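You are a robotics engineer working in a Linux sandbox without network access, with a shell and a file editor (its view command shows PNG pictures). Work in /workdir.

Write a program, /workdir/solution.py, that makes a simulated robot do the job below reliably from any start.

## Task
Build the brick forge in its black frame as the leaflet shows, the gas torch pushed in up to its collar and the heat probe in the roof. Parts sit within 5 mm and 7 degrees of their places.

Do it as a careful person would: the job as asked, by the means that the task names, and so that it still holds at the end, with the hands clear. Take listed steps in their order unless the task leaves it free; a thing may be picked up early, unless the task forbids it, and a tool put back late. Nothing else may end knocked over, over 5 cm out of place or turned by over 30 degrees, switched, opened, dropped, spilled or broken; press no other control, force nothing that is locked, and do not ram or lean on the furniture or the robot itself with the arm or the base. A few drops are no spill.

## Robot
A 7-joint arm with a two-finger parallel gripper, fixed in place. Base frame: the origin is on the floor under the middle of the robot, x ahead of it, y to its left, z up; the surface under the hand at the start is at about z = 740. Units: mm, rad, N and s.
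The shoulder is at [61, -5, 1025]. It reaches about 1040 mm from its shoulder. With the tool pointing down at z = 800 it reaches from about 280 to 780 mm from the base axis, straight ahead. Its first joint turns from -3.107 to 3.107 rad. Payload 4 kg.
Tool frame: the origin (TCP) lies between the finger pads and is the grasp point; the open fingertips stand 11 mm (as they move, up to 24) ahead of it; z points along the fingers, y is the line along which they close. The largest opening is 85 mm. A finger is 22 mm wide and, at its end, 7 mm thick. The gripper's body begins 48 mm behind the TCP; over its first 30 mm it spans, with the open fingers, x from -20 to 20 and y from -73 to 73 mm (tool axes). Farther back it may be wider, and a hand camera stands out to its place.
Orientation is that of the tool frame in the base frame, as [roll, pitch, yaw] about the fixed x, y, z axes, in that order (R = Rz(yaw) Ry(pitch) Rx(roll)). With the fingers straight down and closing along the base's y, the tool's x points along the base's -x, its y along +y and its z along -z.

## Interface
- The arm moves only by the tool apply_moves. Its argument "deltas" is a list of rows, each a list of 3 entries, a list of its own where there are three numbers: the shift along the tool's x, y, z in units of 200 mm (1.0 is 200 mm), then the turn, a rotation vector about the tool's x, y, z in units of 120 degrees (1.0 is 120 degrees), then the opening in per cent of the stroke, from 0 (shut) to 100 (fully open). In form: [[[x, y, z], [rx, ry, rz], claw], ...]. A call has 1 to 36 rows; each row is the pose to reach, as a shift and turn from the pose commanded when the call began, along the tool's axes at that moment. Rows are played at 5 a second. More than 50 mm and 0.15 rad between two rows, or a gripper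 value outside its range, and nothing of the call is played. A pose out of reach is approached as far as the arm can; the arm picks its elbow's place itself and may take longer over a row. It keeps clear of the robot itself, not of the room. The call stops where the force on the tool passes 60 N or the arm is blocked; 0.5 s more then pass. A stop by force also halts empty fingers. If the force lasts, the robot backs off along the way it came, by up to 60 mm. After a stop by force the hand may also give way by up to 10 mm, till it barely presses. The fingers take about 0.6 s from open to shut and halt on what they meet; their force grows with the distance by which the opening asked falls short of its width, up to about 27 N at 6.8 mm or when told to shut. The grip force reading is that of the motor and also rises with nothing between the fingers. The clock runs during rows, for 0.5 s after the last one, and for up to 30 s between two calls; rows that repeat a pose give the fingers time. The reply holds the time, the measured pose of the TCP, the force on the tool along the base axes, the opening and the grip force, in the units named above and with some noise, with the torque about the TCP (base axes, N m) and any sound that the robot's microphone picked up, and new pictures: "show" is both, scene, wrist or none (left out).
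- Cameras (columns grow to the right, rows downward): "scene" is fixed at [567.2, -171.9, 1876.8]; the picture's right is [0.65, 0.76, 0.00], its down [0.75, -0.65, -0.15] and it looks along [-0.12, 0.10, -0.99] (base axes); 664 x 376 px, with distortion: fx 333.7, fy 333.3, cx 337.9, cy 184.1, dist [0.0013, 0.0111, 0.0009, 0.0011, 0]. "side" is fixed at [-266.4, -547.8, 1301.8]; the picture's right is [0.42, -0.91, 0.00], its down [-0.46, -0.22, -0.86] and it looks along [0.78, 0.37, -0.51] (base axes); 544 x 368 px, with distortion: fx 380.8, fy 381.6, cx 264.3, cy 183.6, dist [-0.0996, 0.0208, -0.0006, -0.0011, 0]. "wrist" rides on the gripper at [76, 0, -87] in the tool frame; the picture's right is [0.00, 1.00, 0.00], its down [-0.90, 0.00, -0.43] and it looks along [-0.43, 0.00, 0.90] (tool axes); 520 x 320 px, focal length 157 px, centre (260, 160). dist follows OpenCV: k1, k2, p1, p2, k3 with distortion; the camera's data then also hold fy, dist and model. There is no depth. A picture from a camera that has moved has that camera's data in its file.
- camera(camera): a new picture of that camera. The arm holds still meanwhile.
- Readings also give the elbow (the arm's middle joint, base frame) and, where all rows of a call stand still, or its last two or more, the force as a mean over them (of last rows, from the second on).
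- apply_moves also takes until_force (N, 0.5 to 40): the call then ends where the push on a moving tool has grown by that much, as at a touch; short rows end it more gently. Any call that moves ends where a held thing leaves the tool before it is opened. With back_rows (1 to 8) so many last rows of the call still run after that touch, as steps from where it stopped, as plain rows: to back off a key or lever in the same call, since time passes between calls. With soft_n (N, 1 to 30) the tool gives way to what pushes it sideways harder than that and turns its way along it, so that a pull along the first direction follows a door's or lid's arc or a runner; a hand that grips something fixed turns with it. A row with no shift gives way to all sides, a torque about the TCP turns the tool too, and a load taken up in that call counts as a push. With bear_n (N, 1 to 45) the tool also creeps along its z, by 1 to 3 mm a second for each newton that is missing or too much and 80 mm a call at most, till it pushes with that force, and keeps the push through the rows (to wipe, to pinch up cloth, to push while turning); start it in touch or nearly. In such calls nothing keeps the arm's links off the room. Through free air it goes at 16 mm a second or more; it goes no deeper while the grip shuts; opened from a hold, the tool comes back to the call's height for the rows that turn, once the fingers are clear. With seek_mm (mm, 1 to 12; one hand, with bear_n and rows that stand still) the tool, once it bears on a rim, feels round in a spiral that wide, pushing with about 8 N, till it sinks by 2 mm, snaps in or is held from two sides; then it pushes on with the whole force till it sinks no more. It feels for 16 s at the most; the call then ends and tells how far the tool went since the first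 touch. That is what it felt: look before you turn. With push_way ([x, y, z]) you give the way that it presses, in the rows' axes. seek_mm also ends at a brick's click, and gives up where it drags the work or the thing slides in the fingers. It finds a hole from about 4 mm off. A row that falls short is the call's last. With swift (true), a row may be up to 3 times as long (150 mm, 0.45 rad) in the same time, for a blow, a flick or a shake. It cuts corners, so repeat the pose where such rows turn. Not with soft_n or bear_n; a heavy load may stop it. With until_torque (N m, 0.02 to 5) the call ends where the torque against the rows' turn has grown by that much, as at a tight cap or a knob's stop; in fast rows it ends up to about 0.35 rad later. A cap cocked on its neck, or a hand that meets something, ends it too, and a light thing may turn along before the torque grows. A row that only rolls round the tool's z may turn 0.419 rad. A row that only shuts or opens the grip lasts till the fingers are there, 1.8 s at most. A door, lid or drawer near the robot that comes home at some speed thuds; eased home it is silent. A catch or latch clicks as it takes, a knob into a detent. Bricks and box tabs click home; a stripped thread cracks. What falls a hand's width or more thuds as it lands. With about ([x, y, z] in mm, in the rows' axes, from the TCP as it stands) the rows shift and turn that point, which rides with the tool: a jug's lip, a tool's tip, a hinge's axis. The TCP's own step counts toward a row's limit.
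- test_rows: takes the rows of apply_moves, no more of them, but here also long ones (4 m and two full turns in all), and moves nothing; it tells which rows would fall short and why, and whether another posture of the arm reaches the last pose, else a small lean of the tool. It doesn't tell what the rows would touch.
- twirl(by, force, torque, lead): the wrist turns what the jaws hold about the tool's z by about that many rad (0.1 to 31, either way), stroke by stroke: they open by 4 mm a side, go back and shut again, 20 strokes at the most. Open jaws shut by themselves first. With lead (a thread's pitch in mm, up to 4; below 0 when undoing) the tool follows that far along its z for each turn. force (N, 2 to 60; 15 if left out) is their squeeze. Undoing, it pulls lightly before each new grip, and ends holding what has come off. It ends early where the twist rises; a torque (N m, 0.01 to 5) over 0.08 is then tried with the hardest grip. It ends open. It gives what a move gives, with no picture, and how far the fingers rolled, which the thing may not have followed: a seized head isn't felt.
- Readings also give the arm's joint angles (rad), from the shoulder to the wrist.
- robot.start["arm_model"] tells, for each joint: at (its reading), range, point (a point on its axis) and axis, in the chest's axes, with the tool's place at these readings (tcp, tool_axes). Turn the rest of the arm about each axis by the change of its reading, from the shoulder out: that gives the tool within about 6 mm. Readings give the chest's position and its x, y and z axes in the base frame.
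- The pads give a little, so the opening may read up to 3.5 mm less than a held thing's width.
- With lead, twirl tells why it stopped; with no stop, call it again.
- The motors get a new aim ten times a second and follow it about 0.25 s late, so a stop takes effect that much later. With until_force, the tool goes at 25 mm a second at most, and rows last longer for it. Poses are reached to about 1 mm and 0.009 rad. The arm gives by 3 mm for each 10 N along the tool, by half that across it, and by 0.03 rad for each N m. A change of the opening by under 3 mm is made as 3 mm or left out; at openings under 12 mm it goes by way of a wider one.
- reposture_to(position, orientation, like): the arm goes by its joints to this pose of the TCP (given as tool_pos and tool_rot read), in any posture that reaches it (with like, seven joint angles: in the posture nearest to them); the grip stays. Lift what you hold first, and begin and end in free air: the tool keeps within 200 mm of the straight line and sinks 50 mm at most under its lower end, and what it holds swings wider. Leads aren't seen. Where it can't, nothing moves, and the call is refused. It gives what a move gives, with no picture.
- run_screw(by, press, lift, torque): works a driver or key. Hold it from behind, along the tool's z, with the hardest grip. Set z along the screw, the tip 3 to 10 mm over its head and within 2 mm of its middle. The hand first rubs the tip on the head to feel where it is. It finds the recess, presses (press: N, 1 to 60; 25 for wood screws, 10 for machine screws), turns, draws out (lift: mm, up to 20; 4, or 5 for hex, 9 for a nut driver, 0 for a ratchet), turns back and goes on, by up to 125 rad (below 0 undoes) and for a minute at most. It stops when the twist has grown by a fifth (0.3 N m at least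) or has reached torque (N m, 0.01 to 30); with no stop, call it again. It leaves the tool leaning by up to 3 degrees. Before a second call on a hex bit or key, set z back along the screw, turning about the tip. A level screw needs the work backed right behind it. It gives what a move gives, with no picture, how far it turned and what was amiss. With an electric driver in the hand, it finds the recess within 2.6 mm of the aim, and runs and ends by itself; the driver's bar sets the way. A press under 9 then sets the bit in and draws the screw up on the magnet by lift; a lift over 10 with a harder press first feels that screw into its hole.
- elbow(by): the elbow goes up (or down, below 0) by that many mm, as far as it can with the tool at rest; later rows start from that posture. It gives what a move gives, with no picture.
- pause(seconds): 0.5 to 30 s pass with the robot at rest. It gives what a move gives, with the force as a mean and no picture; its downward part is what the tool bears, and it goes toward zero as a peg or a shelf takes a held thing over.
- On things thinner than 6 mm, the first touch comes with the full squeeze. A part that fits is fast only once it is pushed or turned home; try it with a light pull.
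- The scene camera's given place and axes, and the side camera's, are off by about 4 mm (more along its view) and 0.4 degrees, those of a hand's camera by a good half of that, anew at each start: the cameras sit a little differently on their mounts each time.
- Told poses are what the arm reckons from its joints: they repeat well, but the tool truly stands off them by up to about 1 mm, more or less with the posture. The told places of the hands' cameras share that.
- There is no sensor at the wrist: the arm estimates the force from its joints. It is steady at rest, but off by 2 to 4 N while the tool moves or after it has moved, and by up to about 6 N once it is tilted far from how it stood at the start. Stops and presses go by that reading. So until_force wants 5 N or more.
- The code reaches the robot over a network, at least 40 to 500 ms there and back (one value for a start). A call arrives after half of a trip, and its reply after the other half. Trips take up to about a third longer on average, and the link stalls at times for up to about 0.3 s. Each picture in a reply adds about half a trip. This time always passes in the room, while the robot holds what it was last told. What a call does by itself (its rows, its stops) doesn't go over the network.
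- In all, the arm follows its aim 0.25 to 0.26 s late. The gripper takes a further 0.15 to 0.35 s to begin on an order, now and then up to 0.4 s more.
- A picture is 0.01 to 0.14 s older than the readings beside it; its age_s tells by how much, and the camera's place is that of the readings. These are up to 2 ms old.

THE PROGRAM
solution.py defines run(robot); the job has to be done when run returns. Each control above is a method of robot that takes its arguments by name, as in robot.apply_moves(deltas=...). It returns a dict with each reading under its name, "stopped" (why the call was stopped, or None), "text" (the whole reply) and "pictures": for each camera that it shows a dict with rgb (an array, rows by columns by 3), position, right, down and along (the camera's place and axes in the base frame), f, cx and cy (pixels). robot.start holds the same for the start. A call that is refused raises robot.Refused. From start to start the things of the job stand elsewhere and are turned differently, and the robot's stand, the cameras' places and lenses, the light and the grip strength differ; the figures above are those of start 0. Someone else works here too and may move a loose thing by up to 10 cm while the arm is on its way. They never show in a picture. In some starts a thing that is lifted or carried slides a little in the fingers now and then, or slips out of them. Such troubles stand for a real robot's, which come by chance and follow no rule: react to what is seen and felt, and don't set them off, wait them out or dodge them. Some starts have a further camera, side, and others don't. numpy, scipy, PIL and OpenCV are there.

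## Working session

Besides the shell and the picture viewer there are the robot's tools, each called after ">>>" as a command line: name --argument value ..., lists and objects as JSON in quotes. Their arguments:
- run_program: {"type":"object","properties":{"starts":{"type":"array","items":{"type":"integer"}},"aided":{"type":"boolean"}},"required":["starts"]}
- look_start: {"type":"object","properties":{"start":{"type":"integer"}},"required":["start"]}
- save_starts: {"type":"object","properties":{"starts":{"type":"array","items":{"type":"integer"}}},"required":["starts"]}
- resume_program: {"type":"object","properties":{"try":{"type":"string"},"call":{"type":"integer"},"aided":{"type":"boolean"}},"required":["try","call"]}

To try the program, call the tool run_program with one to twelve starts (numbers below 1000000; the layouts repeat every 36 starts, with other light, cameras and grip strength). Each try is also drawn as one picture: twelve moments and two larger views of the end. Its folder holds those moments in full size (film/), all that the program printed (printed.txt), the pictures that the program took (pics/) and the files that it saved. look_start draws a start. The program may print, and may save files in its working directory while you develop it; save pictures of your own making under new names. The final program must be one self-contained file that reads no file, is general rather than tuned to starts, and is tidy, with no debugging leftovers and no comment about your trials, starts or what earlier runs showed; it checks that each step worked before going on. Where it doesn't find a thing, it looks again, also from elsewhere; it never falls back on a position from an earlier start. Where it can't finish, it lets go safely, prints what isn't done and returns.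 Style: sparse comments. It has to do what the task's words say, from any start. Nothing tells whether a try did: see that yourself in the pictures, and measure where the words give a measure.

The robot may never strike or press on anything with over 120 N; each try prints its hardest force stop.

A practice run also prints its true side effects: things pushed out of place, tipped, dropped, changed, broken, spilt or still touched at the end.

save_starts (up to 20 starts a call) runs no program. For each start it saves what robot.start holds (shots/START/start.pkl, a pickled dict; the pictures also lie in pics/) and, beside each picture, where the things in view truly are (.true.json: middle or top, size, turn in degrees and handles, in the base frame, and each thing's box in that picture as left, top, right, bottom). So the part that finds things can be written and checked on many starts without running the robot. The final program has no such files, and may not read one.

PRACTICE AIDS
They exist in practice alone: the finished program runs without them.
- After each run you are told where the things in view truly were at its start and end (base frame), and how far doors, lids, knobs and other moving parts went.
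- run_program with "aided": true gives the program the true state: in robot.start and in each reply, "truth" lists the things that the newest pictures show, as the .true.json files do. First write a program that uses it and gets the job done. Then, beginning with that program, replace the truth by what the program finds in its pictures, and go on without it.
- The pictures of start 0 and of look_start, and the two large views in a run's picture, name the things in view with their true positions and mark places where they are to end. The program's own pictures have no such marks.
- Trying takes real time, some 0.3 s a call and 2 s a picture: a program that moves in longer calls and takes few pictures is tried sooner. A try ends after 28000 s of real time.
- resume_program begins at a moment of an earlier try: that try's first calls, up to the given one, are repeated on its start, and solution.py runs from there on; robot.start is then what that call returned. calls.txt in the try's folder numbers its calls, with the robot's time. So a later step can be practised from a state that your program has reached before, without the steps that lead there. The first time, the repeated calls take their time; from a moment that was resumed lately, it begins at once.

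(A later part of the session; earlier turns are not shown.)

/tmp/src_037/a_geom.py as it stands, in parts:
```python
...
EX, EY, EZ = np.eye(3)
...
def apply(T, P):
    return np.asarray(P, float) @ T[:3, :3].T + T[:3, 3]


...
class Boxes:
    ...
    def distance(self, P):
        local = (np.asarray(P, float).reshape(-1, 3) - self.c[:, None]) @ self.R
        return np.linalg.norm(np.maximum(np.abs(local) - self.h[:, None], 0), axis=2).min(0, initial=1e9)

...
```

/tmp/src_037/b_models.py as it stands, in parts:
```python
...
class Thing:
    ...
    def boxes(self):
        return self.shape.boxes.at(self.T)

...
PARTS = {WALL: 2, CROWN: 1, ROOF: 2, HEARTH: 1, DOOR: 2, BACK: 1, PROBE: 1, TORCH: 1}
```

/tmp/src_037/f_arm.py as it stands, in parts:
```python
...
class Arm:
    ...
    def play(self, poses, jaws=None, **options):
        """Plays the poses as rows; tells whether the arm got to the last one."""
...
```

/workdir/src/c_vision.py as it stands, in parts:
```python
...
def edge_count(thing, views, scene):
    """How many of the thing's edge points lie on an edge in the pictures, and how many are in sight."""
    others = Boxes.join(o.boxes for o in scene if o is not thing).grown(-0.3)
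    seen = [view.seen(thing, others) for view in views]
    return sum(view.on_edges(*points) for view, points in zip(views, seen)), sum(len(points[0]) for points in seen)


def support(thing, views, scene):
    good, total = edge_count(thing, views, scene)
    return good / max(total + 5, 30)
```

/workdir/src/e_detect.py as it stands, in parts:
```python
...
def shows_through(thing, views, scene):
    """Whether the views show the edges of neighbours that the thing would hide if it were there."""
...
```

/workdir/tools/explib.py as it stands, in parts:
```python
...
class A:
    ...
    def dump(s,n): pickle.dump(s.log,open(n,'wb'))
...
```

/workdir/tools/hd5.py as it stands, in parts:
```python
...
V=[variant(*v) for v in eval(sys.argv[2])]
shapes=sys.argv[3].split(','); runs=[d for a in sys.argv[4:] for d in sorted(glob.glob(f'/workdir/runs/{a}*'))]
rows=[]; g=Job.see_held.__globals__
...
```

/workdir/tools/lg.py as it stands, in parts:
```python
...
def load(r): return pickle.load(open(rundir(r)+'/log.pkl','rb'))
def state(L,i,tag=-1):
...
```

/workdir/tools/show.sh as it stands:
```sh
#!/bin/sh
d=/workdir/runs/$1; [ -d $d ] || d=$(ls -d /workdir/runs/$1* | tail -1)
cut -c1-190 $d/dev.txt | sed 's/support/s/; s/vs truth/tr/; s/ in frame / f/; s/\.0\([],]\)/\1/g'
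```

```bash
cd /workdir/tools; cat > cf2.py <<'E'
from lg import *
rows=[]
for d in [d for a in sys.argv[2:] for d in sorted(glob.glob(f'/workdir/runs/{a}*'))]:
    L=load(d)
    for i,p in enumerate(L):
        tags=[n['tag'] for n in p['notes']]
        for tag in ('confirm','accept'):
            if tag not in tags or tag=='accept' and 'placed' in tags or 'stock' in tags: continue
            v,things,n=state(L,i,tag)
            cand=[t for t in things if t.shape in PARTS]
            pad=apply(v.tool,100*EZ); t=min(cand,key=lambda t:t.boxes.distance(pad)[0])
            e=min([np.linalg.norm(t.at-x['centre']) for x in p['truth'] if t.name in x['name']],default=99)
            if e<4: rows.append((d[-12:],i,tag,t.name,support(t,[v],things),edge_count(t,[v],things)[1],shows_through(t,[v],things) if tag=='accept' else 0))
pickle.dump(rows,open(sys.argv[1],'wb'))
E
(python3 - /tmp/a.pkl 037 035 < cf2.py &  python3 - /tmp/b.pkl 034 036 < cf2.py; wait); python3 - <<'E'
import pickle,numpy as np
R=pickle.load(open('/tmp/a.pkl','rb'))+pickle.load(open('/tmp/b.pkl','rb'))
for tag in ('confirm','accept'):
  for name in dict.fromkeys(r[3] for r in R):
    X=np.array([r[4:] for r in R if r[3]==name and r[2]==tag],float)
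    if len(X): print(tag,name.ljust(19),len(X),np.percentile(X[:,0],[0,5,50]).round(2),np.percentile(X[:,1],[0,5,50]).round(),X[:,2].sum())
print([r for r in R if r[4]<0.6])
E
```

```text
confirm hearth slab         50 [0.43 0.79 0.9 ] [ 23. 104. 104.] 0.0
confirm wall brick          92 [0.72 0.83 0.93] [81. 92. 92.] 0.0
confirm back brick          58 [0.7  0.78 0.89] [41. 42. 58.] 0.0
confirm roof brick          87 [0.74 0.81 0.89] [84. 84. 96.] 0.0
confirm drilled roof brick  45 [0.62 0.83 0.95] [99. 99. 99.] 0.0
confirm gas torch           63 [0.77 0.78 0.87] [129. 156. 166.] 0.0
confirm heat probe          66 [0.82 0.83 0.91] [78. 78. 87.] 0.0
confirm door brick          90 [0.67 0.75 0.88] [28. 46. 46.] 0.0
accept hearth slab         51 [0.3  0.69 0.94] [ 15.  36. 104.] 0.0
accept wall brick          112 [0.03 0.35 0.9 ] [ 8. 11. 92.] 0.0
accept back brick          70 [0. 0. 0.] [0. 0. 0.] 0.0
accept roof brick          6 [0.86 0.86 0.9 ] [93. 93. 93.] 0.0
accept drilled roof brick  77 [0.35 0.58 0.85] [76. 81. 99.] 0.0
accept gas torch           34 [0.66 0.73 0.85] [ 91. 109. 140.] 0.0
accept door brick          75 [0.67 0.73 0.8 ] [20. 22. 26.] 0.0
[('037_start131', 85, 'accept', 'back brick', np.float64(0.0), 0, np.False_), ('037_start137', 36, 'accept', 'back brick', np.float64(0.0), 0, np.False_), ('037_start137', 68, 'accept', 'drilled roof brick', np.float64(0.5873015873015873), 121, np.False_), ('037_start140', 37, 'accept', 'back brick', np.float64(0.0), 0, np.False_), ('037_start143', 37, 'accept', 'back brick', np.float64(0.0), 0, np.False_), ('037_start143', 43, 'accept', 'hearth slab', np.float64(0.3), 15, np.False_), ('037_start143', 55, 'accept', 'wall brick', np.float64(0.2), 9, np.False_), ('037_start146', 46, 'accept', 'back brick', np.float64(0.0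), 0, np.False_), ('037_start149', 37, 'accept', 'back brick', np.float64(0.0), 0, np.False_), ('037_start152', 37, 'accept', 'back brick', np.float64(0.0), 0, np.False_), ('037_start152', 43, 'accept', 'wall brick', np.float64(0.4), 12, np.False_), ('037_start155', 37, 'accept', 'back brick', np.float64(0.0), 0, np.False_), ('037_start158', 41, 'accept', 'back brick', np.float64(0.0), 0, np.False_), ('037_start158', 47, 'accept', 'wall brick', np.float64(0.4), 12, np.False_), ('037_start161', 40, 'accept', 'back brick', np.float64(0.0), 0, np.False_), ('035_start107', 39, 'accept', 'back brick', np.float64(0.0), 0, np.False_), ('035_start107', 45, 'accept', 'wall brick', np.float64(0.4), 12, np.False_), ('035_start107', 57, 'accept', 'wall brick', np.float64(0.13333333333333333), 9, np.False_), ('/035_start71', 48, 'accept', 'back brick', np.float64(0.0), 0, np.False_), ('/035_start71', 66, 'accept', 'wall brick', np.float64(0.1), 8, np.False_), ('/035_start82', 37, 'accept', 'back brick', np.float64(0.0), 0, np.False_), ('/035_start82', 43, 'accept', 'wall brick', np.float64(0.36666666666666664), 11, np.False_), ('/035_start84', 50, 'accept', 'back brick', np.float64(0.0), 0, np.False_), ('/035_start84', 56, 'accept', 'wall brick', np.float64(0.4), 12, np.False_), ('/035_start86', 51, 'accept', 'back brick', np.float64(0.0), 0, np.False_), ('/035_start86', 57, 'accept', 'wall brick', np.float64(0.4), 12, np.False_), ('/035_start87', 91, 'accept', 'back brick', np.float64(0.0), 0, np.False_), ('/035_start87', 97, 'accept', 'wall brick', np.float64(0.43333333333333335), 13, np.False_), ('/035_start88', 37, 'accept', 'back brick', np.float64(0.0), 0, np.False_), ('/035_start88', 43, 'accept', 'wall brick', np.float64(0.4), 12, np.False_), ('/035_start93', 37, 'accept', 'back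 brick', np.float64(0.0), 0, np.False_), ('/035_start93', 43, 'accept', 'wall brick', np.float64(0.43333333333333335), 13, np.False_), ('/035_start96', 97, 'accept', 'back brick', np.float64(0.0), 0, np.False_), ('/034_start39', 36, 'accept', 'back brick', np.float64(0.0), 0, np.False_), ('/034_start59', 36, 'accept', 'back brick', np.float64(0.0), 0, np.False_), ('/034_start62', 37, 'accept', 'back brick', np.float64(0.0), 0, np.False_), ('/034_start63', 41, 'accept', 'back brick', np.float64(0.0), 0, np.False_), ('/034_start63', 47, 'accept', 'wall brick', np.float64(0.3333333333333333), 11, np.False_), ('/034_start64', 47, 'accept', 'back brick', np.float64(0.0), 0, np.False_), ('/034_start64', 53, 'accept', 'wall brick', np.float64(0.36666666666666664), 11, np.False_), ('/034_start64', 73, 'accept', 'drilled roof brick', np.float64(0.5897435897435898), 112, np.False_), ('/034_start65', 74, 'accept', 'back brick', np.float64(0.0), 0, np.False_), ('/034_start66', 37, 'accept', 'back brick', np.float64(0.0), 0, np.False_), ('/034_start66', 65, 'accept', 'drilled roof brick', np.float64(0.4396551724137931), 111, np.False_), ('/034_start68', 37, 'accept', 'back brick', np.float64(0.0), 0, np.False_), ('/034_start68', 43, 'accept', 'wall brick', np.float64(0.4), 12, np.False_), ('/034_start69', 48, 'accept', 'back brick', np.float64(0.0), 0, np.False_), ('/034_start71', 76, 'accept', 'back brick', np.float64(0.0), 0, np.False_), ('/034_start71', 94, 'accept', 'wall brick', np.float64(0.03333333333333333), 10, np.False_), ('/034_start71', 100, 'accept', 'drilled roof brick', np.float64(0.35), 115, np.False_), ('036_start110', 60, 'accept', 'back brick', np.float64(0.0), 0, np.False_), ('036_start110', 66, 'accept', 'wall brick', np.float64(0.36666666666666664), 12, np.False_),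 ('036_start113', 39, 'accept', 'back brick', np.float64(0.0), 0, np.False_), ('036_start116', 37, 'accept', 'back brick', np.float64(0.0), 0, np.False_), ('036_start116', 54, 'accept', 'wall brick', np.float64(0.36666666666666664), 11, np.False_), ('036_start119', 37, 'accept', 'back brick', np.float64(0.0), 0, np.False_), ('036_start122', 41, 'accept', 'back brick', np.float64(0.0), 0, np.False_), ('036_start122', 47, 'accept', 'wall brick', np.float64(0.4), 12, np.False_), ('036_start125', 38, 'accept', 'back brick', np.float64(0.0), 0, np.False_), ('036_start125', 44, 'accept', 'wall brick', np.float64(0.36666666666666664), 11, np.False_), ('036_start125', 72, 'accept', 'drilled roof brick', np.float64(0.592), 120, np.False_), ('036_start128', 59, 'accept', 'back brick', np.float64(0.0), 0, np.False_), ('036_start128', 87, 'accept', 'drilled roof brick', np.float64(0.5609756097560976), 118, np.False_), ('036_start131', 40, 'accept', 'back brick', np.float64(0.0), 0, np.False_), ('036_start131', 133, 'confirm', 'hearth slab', np.float64(0.43333333333333335), 23, 0), ('036_start134', 46, 'accept', 'back brick', np.float64(0.0), 0, np.False_), ('/036_start94', 92, 'accept', 'back brick', np.float64(0.0), 0, np.False_), ('/036_start94', 98, 'accept', 'wall brick', np.float64(0.23333333333333334), 12, np.False_), ('/036_start94', 130, 'accept', 'drilled roof brick', np.float64(0.5299145299145299), 112, np.False_)]
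```

>>> run_program --starts '[155,146,164,165,166,168,169,171,172,174,175,177]' --aided true

```text
start 155: the program ran to its end; ended at 658 s after 381 calls; force stops 0; side effects: none; picture: runs/038_start155/film.png
truly, at the start (base frame, mm): hearth slab middle [404.0, 208.0, 751.0], turned 19.0 degrees; plain wall brick middle [673.0, 288.0, 778.0], turned -34.0 degrees; drilled wall brick middle [670.0, 427.0, 778.0], turned 80.0 degrees; back brick middle [391.0, 74.0, 770.0], turned 163.0 degrees; roof brick middle [486.0, 377.0, 756.0], turned -93.0 degrees; door brick middle [655.0, -131.0, 781.0], turned 58.0 degrees; roof brick middle [391.0, -285.0, 756.0], turned -108.0 degrees; door brick middle [736.0, -156.0, 781.0], turned 150.0 degrees; drilled roof brick middle [725.0, 74.0, 766.0], turned -86.0 degrees; gas torch middle [491.0, -229.0, 759.0], turned -79.0 degrees; heat probe middle [740.0, -42.0, 750.0], turned -57.0 degrees
truly, at the end (base frame, mm): hearth slab middle [576.0, 110.0, 765.0], turned 91.0 degrees; plain wall brick middle [575.0, 156.0, 798.0], turned 90.0 degrees; drilled wall brick middle [576.0, 65.0, 798.0], turned 90.0 degrees; back brick middle [635.0, 110.0, 806.0], turned -90.0 degrees; roof brick middle [628.0, 111.0, 852.0], turned -90.0 degrees; door brick middle [479.0, 151.0, 795.0], turned 90.0 degrees; roof brick middle [523.0, 111.0, 852.0], turned -90.0 degrees; door brick middle [479.0, 70.0, 795.0], turned 90.0 degrees; drilled roof brick middle [575.0, 110.0, 862.0], turned 90.0 degrees; gas torch middle [576.0, -11.0, 798.0], turned -90.0 degrees; heat probe middle [575.0, 110.0, 868.0], turned 147.0 degrees; leaflet middle [890.0, 83.0, 873.0], turned -90.0 degrees
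right door: something new lies near the door brick
the forge is built

start 146: the program ran to its end; ended at 687 s after 361 calls; force stops 0; side effects: none; picture: runs/038_start146/film.png
truly, at the start (base frame, mm): hearth slab middle [377.0, 134.0, 751.0], turned -3.0 degrees; plain wall brick middle [445.0, 354.0, 778.0], turned -178.0 degrees; drilled wall brick middle [559.0, 372.0, 778.0], turned 72.0 degrees; back brick middle [485.0, 229.0, 770.0], turned -119.0 degrees; roof brick middle [614.0, 512.0, 756.0], turned 87.0 degrees; door brick middle [643.0, 219.0, 781.0], turned -115.0 degrees; roof brick middle [439.0, -263.0, 756.0], turned -45.0 degrees; door brick middle [660.0, -172.0, 781.0], turned -142.0 degrees; drilled roof brick middle [687.0, -304.0, 766.0], turned 175.0 degrees; gas torch middle [545.0, -215.0, 776.0], turned -90.0 degrees; heat probe middle [721.0, 12.0, 750.0], turned -170.0 degrees
truly, at the end (base frame, mm): hearth slab middle [576.0, 110.0, 765.0], turned 90.0 degrees; plain wall brick middle [575.0, 156.0, 798.0], turned -90.0 degrees; drilled wall brick middle [575.0, 65.0, 798.0], turned 90.0 degrees; back brick middle [636.0, 111.0, 806.0], turned -90.0 degrees; roof brick middle [628.0, 111.0, 852.0], turned 90.0 degrees; door brick middle [478.0, 151.0, 795.0], turned -91.0 degrees; roof brick middle [522.0, 111.0, 852.0], turned -90.0 degrees; door brick middle [479.0, 70.0, 795.0], turned -90.0 degrees; drilled roof brick middle [575.0, 110.0, 862.0], turned 90.0 degrees; gas torch middle [575.0, -11.0, 798.0], turned -90.0 degrees; heat probe middle [576.0, 111.0, 868.0], turned 172.0 degrees; leaflet middle [887.0, 59.0, 873.0], turned -89.0 degrees
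drilled roof brick: something new lies near the drilled roof brick
the forge is built

start 164: the program ran to its end; ended at 688 s after 366 calls; force stops 0; side effects: none; picture: runs/038_start164/film.png
truly, at the start (base frame, mm): hearth slab middle [580.0, 476.0, 751.0], turned 136.0 degrees; plain wall brick middle [381.0, 330.0, 778.0], turned 6.0 degrees; drilled wall brick middle [558.0, 646.0, 778.0], turned -51.0 degrees; back brick middle [710.0, 329.0, 770.0], turned 168.0 degrees; roof brick middle [413.0, 516.0, 756.0], turned 21.0 degrees; door brick middle [358.0, 137.0, 781.0], turned 157.0 degrees; roof brick middle [443.0, 18.0, 756.0], turned -173.0 degrees; door brick middle [679.0, 245.0, 781.0], turned -120.0 degrees; drilled roof brick middle [702.0, -123.0, 766.0], turned 123.0 degrees; gas torch middle [732.0, 76.0, 759.0], turned -81.0 degrees; heat probe middle [479.0, 136.0, 750.0], turned 108.0 degrees
truly, at the end (base frame, mm): hearth slab middle [576.0, 260.0, 765.0], turned 90.0 degrees; plain wall brick middle [576.0, 306.0, 798.0], turned 90.0 degrees; drilled wall brick middle [576.0, 216.0, 798.0], turned -90.0 degrees; back brick middle [635.0, 260.0, 806.0], turned -90.0 degrees; roof brick middle [523.0, 261.0, 852.0], turned -90.0 degrees; door brick middle [478.0, 301.0, 795.0], turned -90.0 degrees; roof brick middle [628.0, 260.0, 852.0], turned 90.0 degrees; door brick middle [478.0, 220.0, 795.0], turned 90.0 degrees; drilled roof brick middle [576.0, 261.0, 862.0], turned 90.0 degrees; gas torch middle [576.0, 140.0, 798.0], turned -90.0 degrees; heat probe middle [576.0, 260.0, 868.0], turned 83.0 degrees
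the forge is built

start 165: the program ran to its end; ended at 574 s after 316 calls; force stops 0; side effects: none; picture: runs/038_start165/film.png
truly, at the start (base frame, mm): hearth slab middle [690.0, 294.0, 751.0], turned 179.0 degrees; plain wall brick middle [536.0, 337.0, 778.0], turned -58.0 degrees; drilled wall brick middle [676.0, 555.0, 778.0], turned -10.0 degrees; back brick middle [416.0, 295.0, 770.0], turned 83.0 degrees; roof brick middle [474.0, 451.0, 756.0], turned 3.0 degrees; door brick middle [640.0, 78.0, 781.0], turned -5.0 degrees; roof brick middle [367.0, -235.0, 756.0], turned 82.0 degrees; door brick middle [395.0, -13.0, 781.0], turned 129.0 degrees; drilled roof brick middle [679.0, -51.0, 766.0], turned 103.0 degrees; gas torch middle [528.0, -246.0, 759.0], turned -154.0 degrees; heat probe middle [671.0, -241.0, 750.0], turned -34.0 degrees
truly, at the end (base frame, mm): hearth slab middle [526.0, 160.0, 765.0], turned -90.0 degrees; plain wall brick middle [525.0, 206.0, 798.0], turned -90.0 degrees; drilled wall brick middle [525.0, 115.0, 798.0], turned 90.0 degrees; back brick middle [586.0, 160.0, 806.0], turned 90.0 degrees; roof brick middle [578.0, 160.0, 852.0], turned 90.0 degrees; door brick middle [429.0, 120.0, 795.0], turned -90.0 degrees; roof brick middle [472.0, 161.0, 852.0], turned -90.0 degrees; door brick middle [429.0, 201.0, 795.0], turned -90.0 degrees; drilled roof brick middle [526.0, 161.0, 862.0], turned 90.0 degrees; gas torch middle [526.0, 39.0, 798.0], turned -90.0 degrees; heat probe middle [525.0, 160.0, 868.0], turned -167.0 degrees; leaflet middle [847.0, 212.0, 873.0], turned -92.0 degrees
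the forge is built

start 166: the program ran to its end; ended at 817 s after 432 calls; force stops 0; side effects: none; picture: runs/038_start166/film.png
truly, at the start (base frame, mm): hearth slab middle [451.0, 678.0, 751.0], turned 109.0 degrees; plain wall brick middle [583.0, 413.0, 778.0], turned 67.0 degrees; drilled wall brick middle [348.0, 316.0, 778.0], turned 15.0 degrees; back brick middle [630.0, 265.0, 770.0], turned -72.0 degrees; roof brick middle [422.0, 531.0, 756.0], turned 140.0 degrees; door brick middle [538.0, -48.0, 781.0], turned -152.0 degrees; roof brick middle [363.0, 78.0, 756.0], turned -120.0 degrees; door brick middle [660.0, 175.0, 781.0], turned -6.0 degrees; drilled roof brick middle [632.0, -46.0, 766.0], turned -123.0 degrees; gas torch middle [491.0, 104.0, 759.0], turned -81.0 degrees; heat probe middle [547.0, -167.0, 750.0], turned 59.0 degrees
truly, at the end (base frame, mm): hearth slab middle [526.0, 261.0, 765.0], turned -90.0 degrees; plain wall brick middle [525.0, 306.0, 798.0], turned -90.0 degrees; drilled wall brick middle [526.0, 215.0, 798.0], turned 90.0 degrees; back brick middle [585.0, 260.0, 806.0], turned 90.0 degrees; roof brick middle [473.0, 260.0, 852.0], turned -90.0 degrees; door brick middle [428.0, 220.0, 795.0], turned 90.0 degrees; roof brick middle [578.0, 261.0, 852.0], turned -90.0 degrees; door brick middle [429.0, 300.0, 795.0], turned -90.0 degrees; drilled roof brick middle [525.0, 260.0, 862.0], turned -90.0 degrees; gas torch middle [526.0, 139.0, 798.0], turned -90.0 degrees; heat probe middle [525.0, 261.0, 868.0], turned -144.0 degrees; leaflet middle [808.0, 230.0, 873.0], turned -88.0 degrees
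heat probe: no free way for the arm
the forge is built

start 168: the program ran to its end; ended at 697 s after 363 calls; force stops 0; side effects: none; picture: runs/038_start168/film.png
truly, at the start (base frame, mm): hearth slab middle [630.0, 293.0, 751.0], turned -79.0 degrees; plain wall brick middle [440.0, 195.0, 778.0], turned -85.0 degrees; drilled wall brick middle [477.0, 467.0, 778.0], turned -87.0 degrees; back brick middle [494.0, -66.0, 770.0], turned 159.0 degrees; roof brick middle [436.0, 289.0, 756.0], turned 162.0 degrees; door brick middle [712.0, -281.0, 781.0], turned -50.0 degrees; roof brick middle [399.0, -41.0, 756.0], turned 82.0 degrees; door brick middle [385.0, -273.0, 781.0], turned 170.0 degrees; drilled roof brick middle [661.0, -176.0, 766.0], turned -85.0 degrees; gas torch middle [597.0, 66.0, 778.0], turned 100.0 degrees; heat probe middle [748.0, 123.0, 750.0], turned 27.0 degrees
truly, at the end (base frame, mm): hearth slab middle [576.0, 111.0, 765.0], turned -90.0 degrees; plain wall brick middle [575.0, 156.0, 798.0], turned 90.0 degrees; drilled wall brick middle [575.0, 65.0, 798.0], turned 89.0 degrees; back brick middle [636.0, 111.0, 806.0], turned -90.0 degrees; roof brick middle [628.0, 110.0, 852.0], turned 90.0 degrees; door brick middle [479.0, 70.0, 795.0], turned -90.0 degrees; roof brick middle [522.0, 110.0, 852.0], turned -90.0 degrees; door brick middle [479.0, 151.0, 795.0], turned -90.0 degrees; drilled roof brick middle [574.0, 111.0, 862.0], turned -90.0 degrees; gas torch middle [575.0, -12.0, 798.0], turned -90.0 degrees; heat probe middle [575.0, 111.0, 868.0], turned 8.0 degrees; leaflet middle [901.0, 134.0, 873.0], turned -88.0 degrees
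the forge is built

start 169: the program ran to its end; ended at 720 s after 424 calls; force stops 0; side effects: none; picture: runs/038_start169/film.png
truly, at the start (base frame, mm): hearth slab middle [380.0, 362.0, 751.0], turned -1.0 degrees; plain wall brick middle [703.0, 299.0, 778.0], turned 70.0 degrees; drilled wall brick middle [659.0, 435.0, 778.0], turned -179.0 degrees; back brick middle [722.0, 120.0, 770.0], turned -179.0 degrees; roof brick middle [523.0, 428.0, 756.0], turned -60.0 degrees; door brick middle [397.0, 183.0, 781.0], turned 15.0 degrees; roof brick middle [437.0, -186.0, 756.0], turned 117.0 degrees; door brick middle [392.0, 86.0, 781.0], turned -129.0 degrees; drilled roof brick middle [724.0, -174.0, 766.0], turned -90.0 degrees; gas torch middle [612.0, -266.0, 759.0], turned -72.0 degrees; heat probe middle [468.0, -1.0, 750.0], turned -135.0 degrees
truly, at the end (base frame, mm): hearth slab middle [576.0, 110.0, 765.0], turned 90.0 degrees; plain wall brick middle [576.0, 156.0, 798.0], turned 90.0 degrees; drilled wall brick middle [576.0, 65.0, 798.0], turned -90.0 degrees; back brick middle [636.0, 110.0, 806.0], turned 90.0 degrees; roof brick middle [628.0, 111.0, 852.0], turned -90.0 degrees; door brick middle [479.0, 150.0, 795.0], turned 90.0 degrees; roof brick middle [522.0, 110.0, 852.0], turned -90.0 degrees; door brick middle [479.0, 69.0, 795.0], turned 90.0 degrees; drilled roof brick middle [575.0, 111.0, 862.0], turned 90.0 degrees; gas torch middle [576.0, -12.0, 798.0], turned -90.0 degrees; heat probe middle [576.0, 112.0, 868.0], turned 155.0 degrees; leaflet middle [901.0, 35.0, 873.0], turned -92.0 degrees
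back brick: the back brick has slipped out of the fingers
front roof brick: the roof brick has slipped out of the fingers
the forge is built

start 171: the program ran to its end; ended at 809 s after 384 calls; force stops 0; side effects: none; picture: runs/038_start171/film.png
truly, at the start (base frame, mm): hearth slab middle [713.0, -79.0, 751.0], turned -100.0 degrees; plain wall brick middle [444.0, 69.0, 778.0], turned 52.0 degrees; drilled wall brick middle [718.0, 150.0, 778.0], turned -28.0 degrees; back brick middle [464.0, -343.0, 770.0], turned -111.0 degrees; roof brick middle [424.0, 206.0, 756.0], turned 163.0 degrees; door brick middle [567.0, -30.0, 781.0], turned 87.0 degrees; roof brick middle [436.0, -433.0, 756.0], turned 7.0 degrees; door brick middle [451.0, -30.0, 781.0], turned -78.0 degrees; drilled roof brick middle [704.0, -452.0, 766.0], turned -154.0 degrees; gas torch middle [545.0, -515.0, 776.0], turned -90.0 degrees; heat probe middle [553.0, -325.0, 753.0], turned 111.0 degrees
truly, at the end (base frame, mm): hearth slab middle [576.0, -190.0, 765.0], turned -90.0 degrees; plain wall brick middle [575.0, -144.0, 798.0], turned 90.0 degrees; drilled wall brick middle [576.0, -235.0, 798.0], turned 90.0 degrees; back brick middle [635.0, -189.0, 806.0], turned 90.0 degrees; roof brick middle [523.0, -189.0, 852.0], turned 90.0 degrees; door brick middle [479.0, -230.0, 795.0], turned -90.0 degrees; roof brick middle [628.0, -189.0, 852.0], turned 90.0 degrees; door brick middle [479.0, -148.0, 795.0], turned 90.0 degrees; drilled roof brick middle [575.0, -189.0, 862.0], turned -90.0 degrees; gas torch middle [576.0, -311.0, 798.0], turned -90.0 degrees; heat probe middle [576.0, -188.0, 868.0], turned 124.0 degrees; leaflet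 middle [909.0, -210.0, 873.0], turned -90.0 degrees
the forge is built

start 172: the program ran to its end; ended at 644 s after 372 calls; force stops 0; side effects: none; picture: runs/038_start172/film.png
truly, at the start (base frame, mm): hearth slab middle [569.0, 255.0, 751.0], turned 87.0 degrees; plain wall brick middle [721.0, 373.0, 778.0], turned -110.0 degrees; drilled wall brick middle [481.0, 531.0, 778.0], turned 100.0 degrees; back brick middle [613.0, 528.0, 770.0], turned 76.0 degrees; roof brick middle [430.0, 411.0, 756.0], turned -133.0 degrees; door brick middle [619.0, -195.0, 781.0], turned -17.0 degrees; roof brick middle [461.0, -252.0, 756.0], turned 121.0 degrees; door brick middle [400.0, -5.0, 781.0], turned -45.0 degrees; drilled roof brick middle [712.0, -217.0, 766.0], turned -65.0 degrees; gas torch middle [724.0, 67.0, 759.0], turned 89.0 degrees; heat probe middle [673.0, 162.0, 750.0], turned 167.0 degrees
truly, at the end (base frame, mm): hearth slab middle [576.0, 111.0, 765.0], turned 90.0 degrees; plain wall brick middle [575.0, 156.0, 798.0], turned -90.0 degrees; drilled wall brick middle [576.0, 67.0, 798.0], turned -90.0 degrees; back brick middle [636.0, 113.0, 806.0], turned 90.0 degrees; roof brick middle [628.0, 110.0, 852.0], turned 90.0 degrees; door brick middle [479.0, 70.0, 795.0], turned 90.0 degrees; roof brick middle [523.0, 110.0, 852.0], turned -90.0 degrees; door brick middle [479.0, 150.0, 795.0], turned 90.0 degrees; drilled roof brick middle [576.0, 110.0, 862.0], turned 90.0 degrees; gas torch middle [575.0, -10.0, 798.0], turned -90.0 degrees; heat probe middle [576.0, 111.0, 868.0], turned 152.0 degrees; leaflet middle [896.0, 67.0, 873.0], turned -96.0 degrees
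back roof brick: the fingers met something on their way to the roof brick
the forge is built

start 174: the program ran to its end; ended at 700 s after 417 calls; force stops 0; side effects: none; picture: runs/038_start174/film.png
truly, at the start (base frame, mm): hearth slab middle [563.0, 337.0, 751.0], turned -80.0 degrees; plain wall brick middle [337.0, 246.0, 778.0], turned -170.0 degrees; drilled wall brick middle [371.0, 498.0, 778.0], turned -19.0 degrees; back brick middle [658.0, 264.0, 770.0], turned -176.0 degrees; roof brick middle [599.0, 488.0, 756.0], turned -144.0 degrees; door brick middle [670.0, 39.0, 781.0], turned -166.0 degrees; roof brick middle [364.0, -62.0, 756.0], turned -83.0 degrees; door brick middle [328.0, 111.0, 781.0], turned 5.0 degrees; drilled roof brick middle [650.0, -90.0, 766.0], turned 40.0 degrees; gas torch middle [441.0, -261.0, 759.0], turned -158.0 degrees; heat probe middle [672.0, 123.0, 750.0], turned 105.0 degrees
truly, at the end (base frame, mm): hearth slab middle [526.0, 160.0, 765.0], turned -90.0 degrees; plain wall brick middle [525.0, 206.0, 798.0], turned -90.0 degrees; drilled wall brick middle [525.0, 116.0, 798.0], turned -90.0 degrees; back brick middle [586.0, 161.0, 806.0], turned 90.0 degrees; roof brick middle [473.0, 161.0, 852.0], turned 90.0 degrees; door brick middle [429.0, 119.0, 795.0], turned -90.0 degrees; roof brick middle [578.0, 161.0, 852.0], turned -90.0 degrees; door brick middle [429.0, 200.0, 795.0], turned 90.0 degrees; drilled roof brick middle [525.0, 161.0, 862.0], turned 90.0 degrees; gas torch middle [525.0, 39.0, 798.0], turned -90.0 degrees; heat probe middle [525.0, 162.0, 868.0], turned -59.0 degrees; leaflet middle [849.0, 129.0, 873.0], turned -88.0 degrees
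heat probe: the heat probe has slipped out of the fingers
the forge is built

start 175: the program ran to its end; ended at 730 s after 385 calls; force stops 0; side effects: none; picture: runs/038_start175/film.png
truly, at the start (base frame, mm): hearth slab middle [707.0, 252.0, 751.0], turned -118.0 degrees; plain wall brick middle [469.0, 306.0, 778.0], turned -104.0 degrees; drilled wall brick middle [710.0, 411.0, 778.0], turned 111.0 degrees; back brick middle [505.0, -43.0, 770.0], turned 8.0 degrees; roof brick middle [474.0, 507.0, 756.0], turned 64.0 degrees; door brick middle [699.0, 142.0, 781.0], turned 94.0 degrees; roof brick middle [416.0, -233.0, 756.0], turned 26.0 degrees; door brick middle [714.0, 48.0, 781.0], turned 92.0 degrees; drilled roof brick middle [612.0, -206.0, 766.0], turned 81.0 degrees; gas torch middle [719.0, -248.0, 759.0], turned 75.0 degrees; heat probe middle [588.0, 150.0, 771.0], turned -9.0 degrees
truly, at the end (base frame, mm): hearth slab middle [576.0, 110.0, 765.0], turned -90.0 degrees; plain wall brick middle [575.0, 156.0, 798.0], turned -90.0 degrees; drilled wall brick middle [576.0, 66.0, 798.0], turned 90.0 degrees; back brick middle [636.0, 111.0, 806.0], turned -90.0 degrees; roof brick middle [523.0, 110.0, 852.0], turned -90.0 degrees; door brick middle [477.0, 150.0, 795.0], turned 90.0 degrees; roof brick middle [628.0, 111.0, 852.0], turned -90.0 degrees; door brick middle [479.0, 70.0, 795.0], turned 90.0 degrees; drilled roof brick middle [575.0, 110.0, 862.0], turned -90.0 degrees; gas torch middle [576.0, -10.0, 798.0], turned -90.0 degrees; heat probe middle [575.0, 109.0, 868.0], turned 89.0 degrees; leaflet middle [910.0, 171.0, 873.0], turned -89.0 degrees
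back brick: the back brick is not where it was
the forge is built

start 177: the program ran to its end; ended at 613 s after 356 calls; force stops 0; side effects: none; picture: runs/038_start177/film.png
truly, at the start (base frame, mm): hearth slab middle [618.0, -85.0, 751.0], turned 178.0 degrees; plain wall brick middle [654.0, -236.0, 778.0], turned -61.0 degrees; drilled wall brick middle [751.0, 81.0, 778.0], turned 27.0 degrees; back brick middle [418.0, -23.0, 770.0], turned -56.0 degrees; roof brick middle [567.0, 84.0, 756.0], turned 99.0 degrees; door brick middle [105.0, -344.0, 781.0], turned -75.0 degrees; roof brick middle [246.0, -258.0, 756.0], turned 93.0 degrees; door brick middle [343.0, -56.0, 781.0], turned 114.0 degrees; drilled roof brick middle [343.0, -516.0, 766.0], turned 114.0 degrees; gas torch middle [436.0, -372.0, 759.0], turned -40.0 degrees; heat probe middle [451.0, -88.0, 750.0], turned 41.0 degrees
truly, at the end (base frame, mm): hearth slab middle [450.0, -223.0, 765.0], turned -135.0 degrees; plain wall brick middle [481.0, -191.0, 798.0], turned 45.0 degrees; drilled wall brick middle [418.0, -254.0, 798.0], turned 45.0 degrees; back brick middle [492.0, -266.0, 806.0], turned -135.0 degrees; roof brick middle [412.0, -185.0, 852.0], turned -135.0 degrees; door brick middle [352.0, -183.0, 795.0], turned -135.0 degrees; roof brick middle [487.0, -260.0, 852.0], turned -135.0 degrees; door brick middle [409.0, -126.0, 795.0], turned -135.0 degrees; drilled roof brick middle [450.0, -222.0, 862.0], turned 45.0 degrees; gas torch middle [363.0, -308.0, 798.0], turned -135.0 degrees; heat probe middle [449.0, -224.0, 868.0], turned 20.0 degrees; leaflet middle [647.0, -497.0, 873.0], turned -135.0 degrees
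the forge is built
```

```bash
cd /workdir/tools; for s in 146 166 172 175 169 174; do echo == $s; ./show.sh 038_start$s | grep -B4 -A4 TROUBLE | cut -c1-150; done; grep -c "play.*\[9\]" ../runs/038_*/dev.txt
```

```text
== 146
  #42 ERROR front roof brick mean [-1.3,-0.2,-0.4] max [1.4,0.3,0.7] tr [-0.1,0.9,-0.8] tilt 0
  #43 ERROR front roof brick mean [-1.2,-0.2,0.1] max [1.3,0.3,0.5] tr [0.1,0.9,-0.3] tilt 0
  #43 ERROR front roof brick mean [-1.2,-0.2,0.1] max [1.3,0.3,0.5] tr [0.1,0.9,-0.3] tilt 0
MOVE drilled roof brick -> drilled roof brick cost 0.9 width 52.0 open 78 G [0,0,33] z [-0,0,-1] real 341
TROUBLE something new lies near the drilled roof brick
STOCK True 5 ['leafl', 'probe', 'torch', 'clutt', 'clutt', 'clutt', 'clutt'] holes crown [[0.02,0.69],[4.27,3.86]]
MOVE drilled roof brick -> drilled roof brick cost 0.9 width 52.0 open 78 G [0,0,33] z [-0,0,-1] real 390
  #53 confirm drilled roof brick [687.1,-303.8,766] moved [0.1,-0,-0] s 0.95 colour 0.86 tr [0.1,0.2,0] tilt 0
  #54 held drilled roof brick shift [0.1,0.7,-0.1] turn [-1,-5,1] s 0.95 tr [0,0.6,-0.1] tilt 0 f[112.1,-414.4,25.8]
== 166
  #70 held heat probe shift [0.1,-0,0] turn [0,1,1] s 0.88 tr [0.8,0.9,-0.5] tilt 82 f[21.5,-427.5,110.3]
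  #71 held heat probe shift [0.1,-0.1,1.1] turn [0,-2,1] s 0.80 tr [0.9,1.1,0.1] tilt 82 f[-46.7,-489.1,112]
   t578 play 1 jaws 0/27.6 [6] off [-0.8,-0.1,1.5] [-3,-3,-2] F [-2,0,1] stopped in row 1: the force on the tool changed by as much a 
MOVE heat probe -> heat probe cost 0.8 width 28 open 54 G [-46,-0,14] z [0.47,0.14,-0.87] real 621
TROUBLE no free way for the arm
STOCK True 3 ['leafl', 'probe', 'torch', 'clutt', 'clutt', 'clutt'] holes crown
MOVE heat probe -> heat probe cost 0.8 width 28 open 54 G [-46,-0,14] z [0.47,0.14,-0.87] real 661
  #80 confirm heat probe [479.8,-225.5,750.4] moved [-0.2,2.5,-0] s 0.90 colour 0.94 tr [1.8,0.5,0.4] tilt 82
  #81 held heat probe shift [-0.2,-0.1,0.3] turn [2,-4,-2] s 0.94 tr [1.9,0.7,0.9] tilt 82 f[-46.6,-486.5,10.8]
== 172
  #31 ERROR back brick mean [0.5,-1.4,0.1] max [0.6,1.7,0.3] tr [-0.6,-1.8,-0.1] tilt 0
MOVE roof brick -> back roof brick cost 0.6 width 48.0 open 74 G [0,0,17] z [-0,0,-1] real 251
  #32 confirm roof brick [428.7,409.6,756] moved [-0.9,-0.9,-0] s 0.83 colour 0.98 tr [-1.3,-1.4,-0] tilt 0
   t218 play 6 jaws 74/74.4 [8] off [-0.5,0,13.3] [-2,-2,-0] F [-4,2,3] stopped in row 6: the force on the tool changed by as much a 
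TROUBLE the fingers met something on their way to the roof brick
  NOT STAYING roof brick [429,410,756] 0.03 0.02
STOCK True 7 ['leafl', 'probe', 'torch', 'clutt', 'clutt', 'clutt'] holes crown [[0.01,0.42],[1.21,1.39]]
MOVE roof brick -> back roof brick cost 0.6 width 48.0 open 74 G [0,0,17] z [0,0,-1] real 297
  #41 confirm roof brick [444.1,334.1,756] moved [0.1,0.1,-0] s 0.89 colour 0.98 tr [-0.9,-0.9,0] tilt 0
== 175
  #33 ERROR drilled wall mean [0.9,0.2,1.9] max [1.1,0.3,2.2] tr [0.9,-0.3,1.5] tilt 0
  #34 ERROR drilled wall mean [1,0.3,0.7] max [1.2,0.4,1.2] tr [1,-0.2,0.3] tilt 0
  #34 ERROR drilled wall mean [1,0.3,0.7] max [1.2,0.4,1.2] tr [1,-0.2,0.3] tilt 0
MOVE back brick -> back brick cost 0.4 width 32.0 open 58 G [0,0,25] z [-0,0,-1] real 298
TROUBLE the back brick is not where it was
PLACED 0.66 0.96 0.93
  NOT STAYING back brick [506,-44,770] 0.04 0.00
STOCK True 8 ['leafl', 'probe', 'torch', 'clutt', 'clutt', 'clutt'] holes crown [[0.06,1.39],[4.13,4.47]]
MOVE back brick -> back brick cost 0.6 width 32.0 open 58 G [0,0,33] z [0,0,-1] real 348
== 169
MOVE back brick -> back brick cost 0.4 width 32.0 open 58 G [0,0,25] z [0,0,-1] real 229
  #26 confirm back brick [721.3,119.5,769.7] moved [-0.4,-0,0] s 0.92 colour 0.91 tr [-0.7,-0.5,-0.3] tilt 0
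  #27 held back brick shift [-0.5,-0.3,0.4] turn [0,1,0] s 0.84 tr [-0.2,0.2,0.1] tilt 0 f[147.1,9.1,30.1]
   t186 play 8 jaws 0/0.0  off [0.4,-0.1,-44] [-2,3,3] F [-2,-1,-1] stopped in row 5: the held thing left the tool; the commande 
TROUBLE the back brick has slipped out of the fingers
PLACED 0.83 0.93 0.98
STOCK True 8 ['leafl', 'probe', 'torch', 'clutt', 'clutt', 'clutt'] holes crown [[0.04,1.1],[2.04,1.93]]
MOVE back brick -> back brick cost 0.4 width 32.0 open 58 G [0,0,25] z [-0,0,-1] real 284
  #36 confirm back brick [712.5,124.9,769.7] moved [0.1,-0.3,-0] s 0.92 colour 0.90 tr [-0.5,-0.1,-0.3] tilt 0
--
MOVE roof brick -> front roof brick cost 0.4 width 48.0 open 74 G [0,0,9] z [0,0,-1] real 352
  #48 confirm roof brick [436.7,-186.8,756] moved [0.2,-0.1,0] s 0.91 colour 0.85 tr [-0.3,-0.8,0] tilt 0
  #49 held roof brick shift [-0.4,0.5,-0.5] turn [0,-1,-0] s 0.82 tr [-0.7,-0.6,-0.5] tilt 0 f[-138.4,-296.6,15.4]
   t327 play 8 jaws 0/19.6  off [-0.3,0.5,-46.9] [-2,-3,1] F [-2,-1,-1] stopped in row 5: the held thing left the tool; the commande 
TROUBLE the roof brick has slipped out of the fingers
STOCK True 6 ['leafl', 'probe', 'torch', 'clutt', 'clutt'] holes crown [[0.04,1.62],[2.09,1.96]]
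MOVE roof brick -> front roof brick cost 0.4 width 48.0 open 74 G [0,0,9] z [-0,0,-1] real 409
  #58 confirm roof brick [435.8,-185.9,756] moved [0.2,-0.1,-0] s 0.83 colour 0.89 tr [-0.2,0.1,-0] tilt 0
  #59 held roof brick shift [0,0.5,-0.4] turn [0,0,-1] s 0.84 tr [0.1,-1,-0.4] tilt 0 f[-138.6,-295.9,15.5]
== 174
  #69 confirm heat probe [671.7,123.1,750.4] moved [0.1,-1.2,0] s 0.83 colour 0.71 tr [-0.3,0.1,0.4] tilt 82
  #70 held heat probe shift [0,0.1,0.2] turn [0,5,1] s 0.80 tr [-0.4,0.4,0.7] tilt 82 f[146.7,-37.4,10.6]
  #71 held heat probe shift [0.1,0.2,-0.7] turn [-0,9,-1] s 0.93 tr [-1.1,0.3,0] tilt 82 f[147.1,-37.5,110.9]
   t466 play 11 jaws 0/0.0  off [16.5,-6.4,1.2] [1,-0,129] F [3,-0,-2] stopped in row 11: the held thing left the tool; the command ['heard: thud']
TROUBLE the heat probe has slipped out of the fingers
PLACED 0.36 0.59 0.69 0.00 0.87 0.83 0.91 0.78
  ANYWHERE heat probe ('[465,420,750]', '[-0.13,0,0.99]', np.float64(0.94), 'tr [-0.7,0.3,0.4] tilt 82')
STOCK True 3 ['leafl', 'probe', 'torch', 'clutt', 'clutt', 'clutt'] holes crown
MOVE heat probe -> heat probe cost 1.0 width 28 open 54 G [-48,-0,12] z [0.61,0.1,-0.79] real 599
../runs/038_start146/dev.txt:1
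../runs/038_start155/dev.txt:1
../runs/038_start164/dev.txt:0
../runs/038_start165/dev.txt:0
../runs/038_start166/dev.txt:1
../runs/038_start168/dev.txt:1
../runs/038_start169/dev.txt:0
../runs/038_start171/dev.txt:0
../runs/038_start172/dev.txt:1
../runs/038_start174/dev.txt:0
../runs/038_start175/dev.txt:2
../runs/038_start177/dev.txt:0
```

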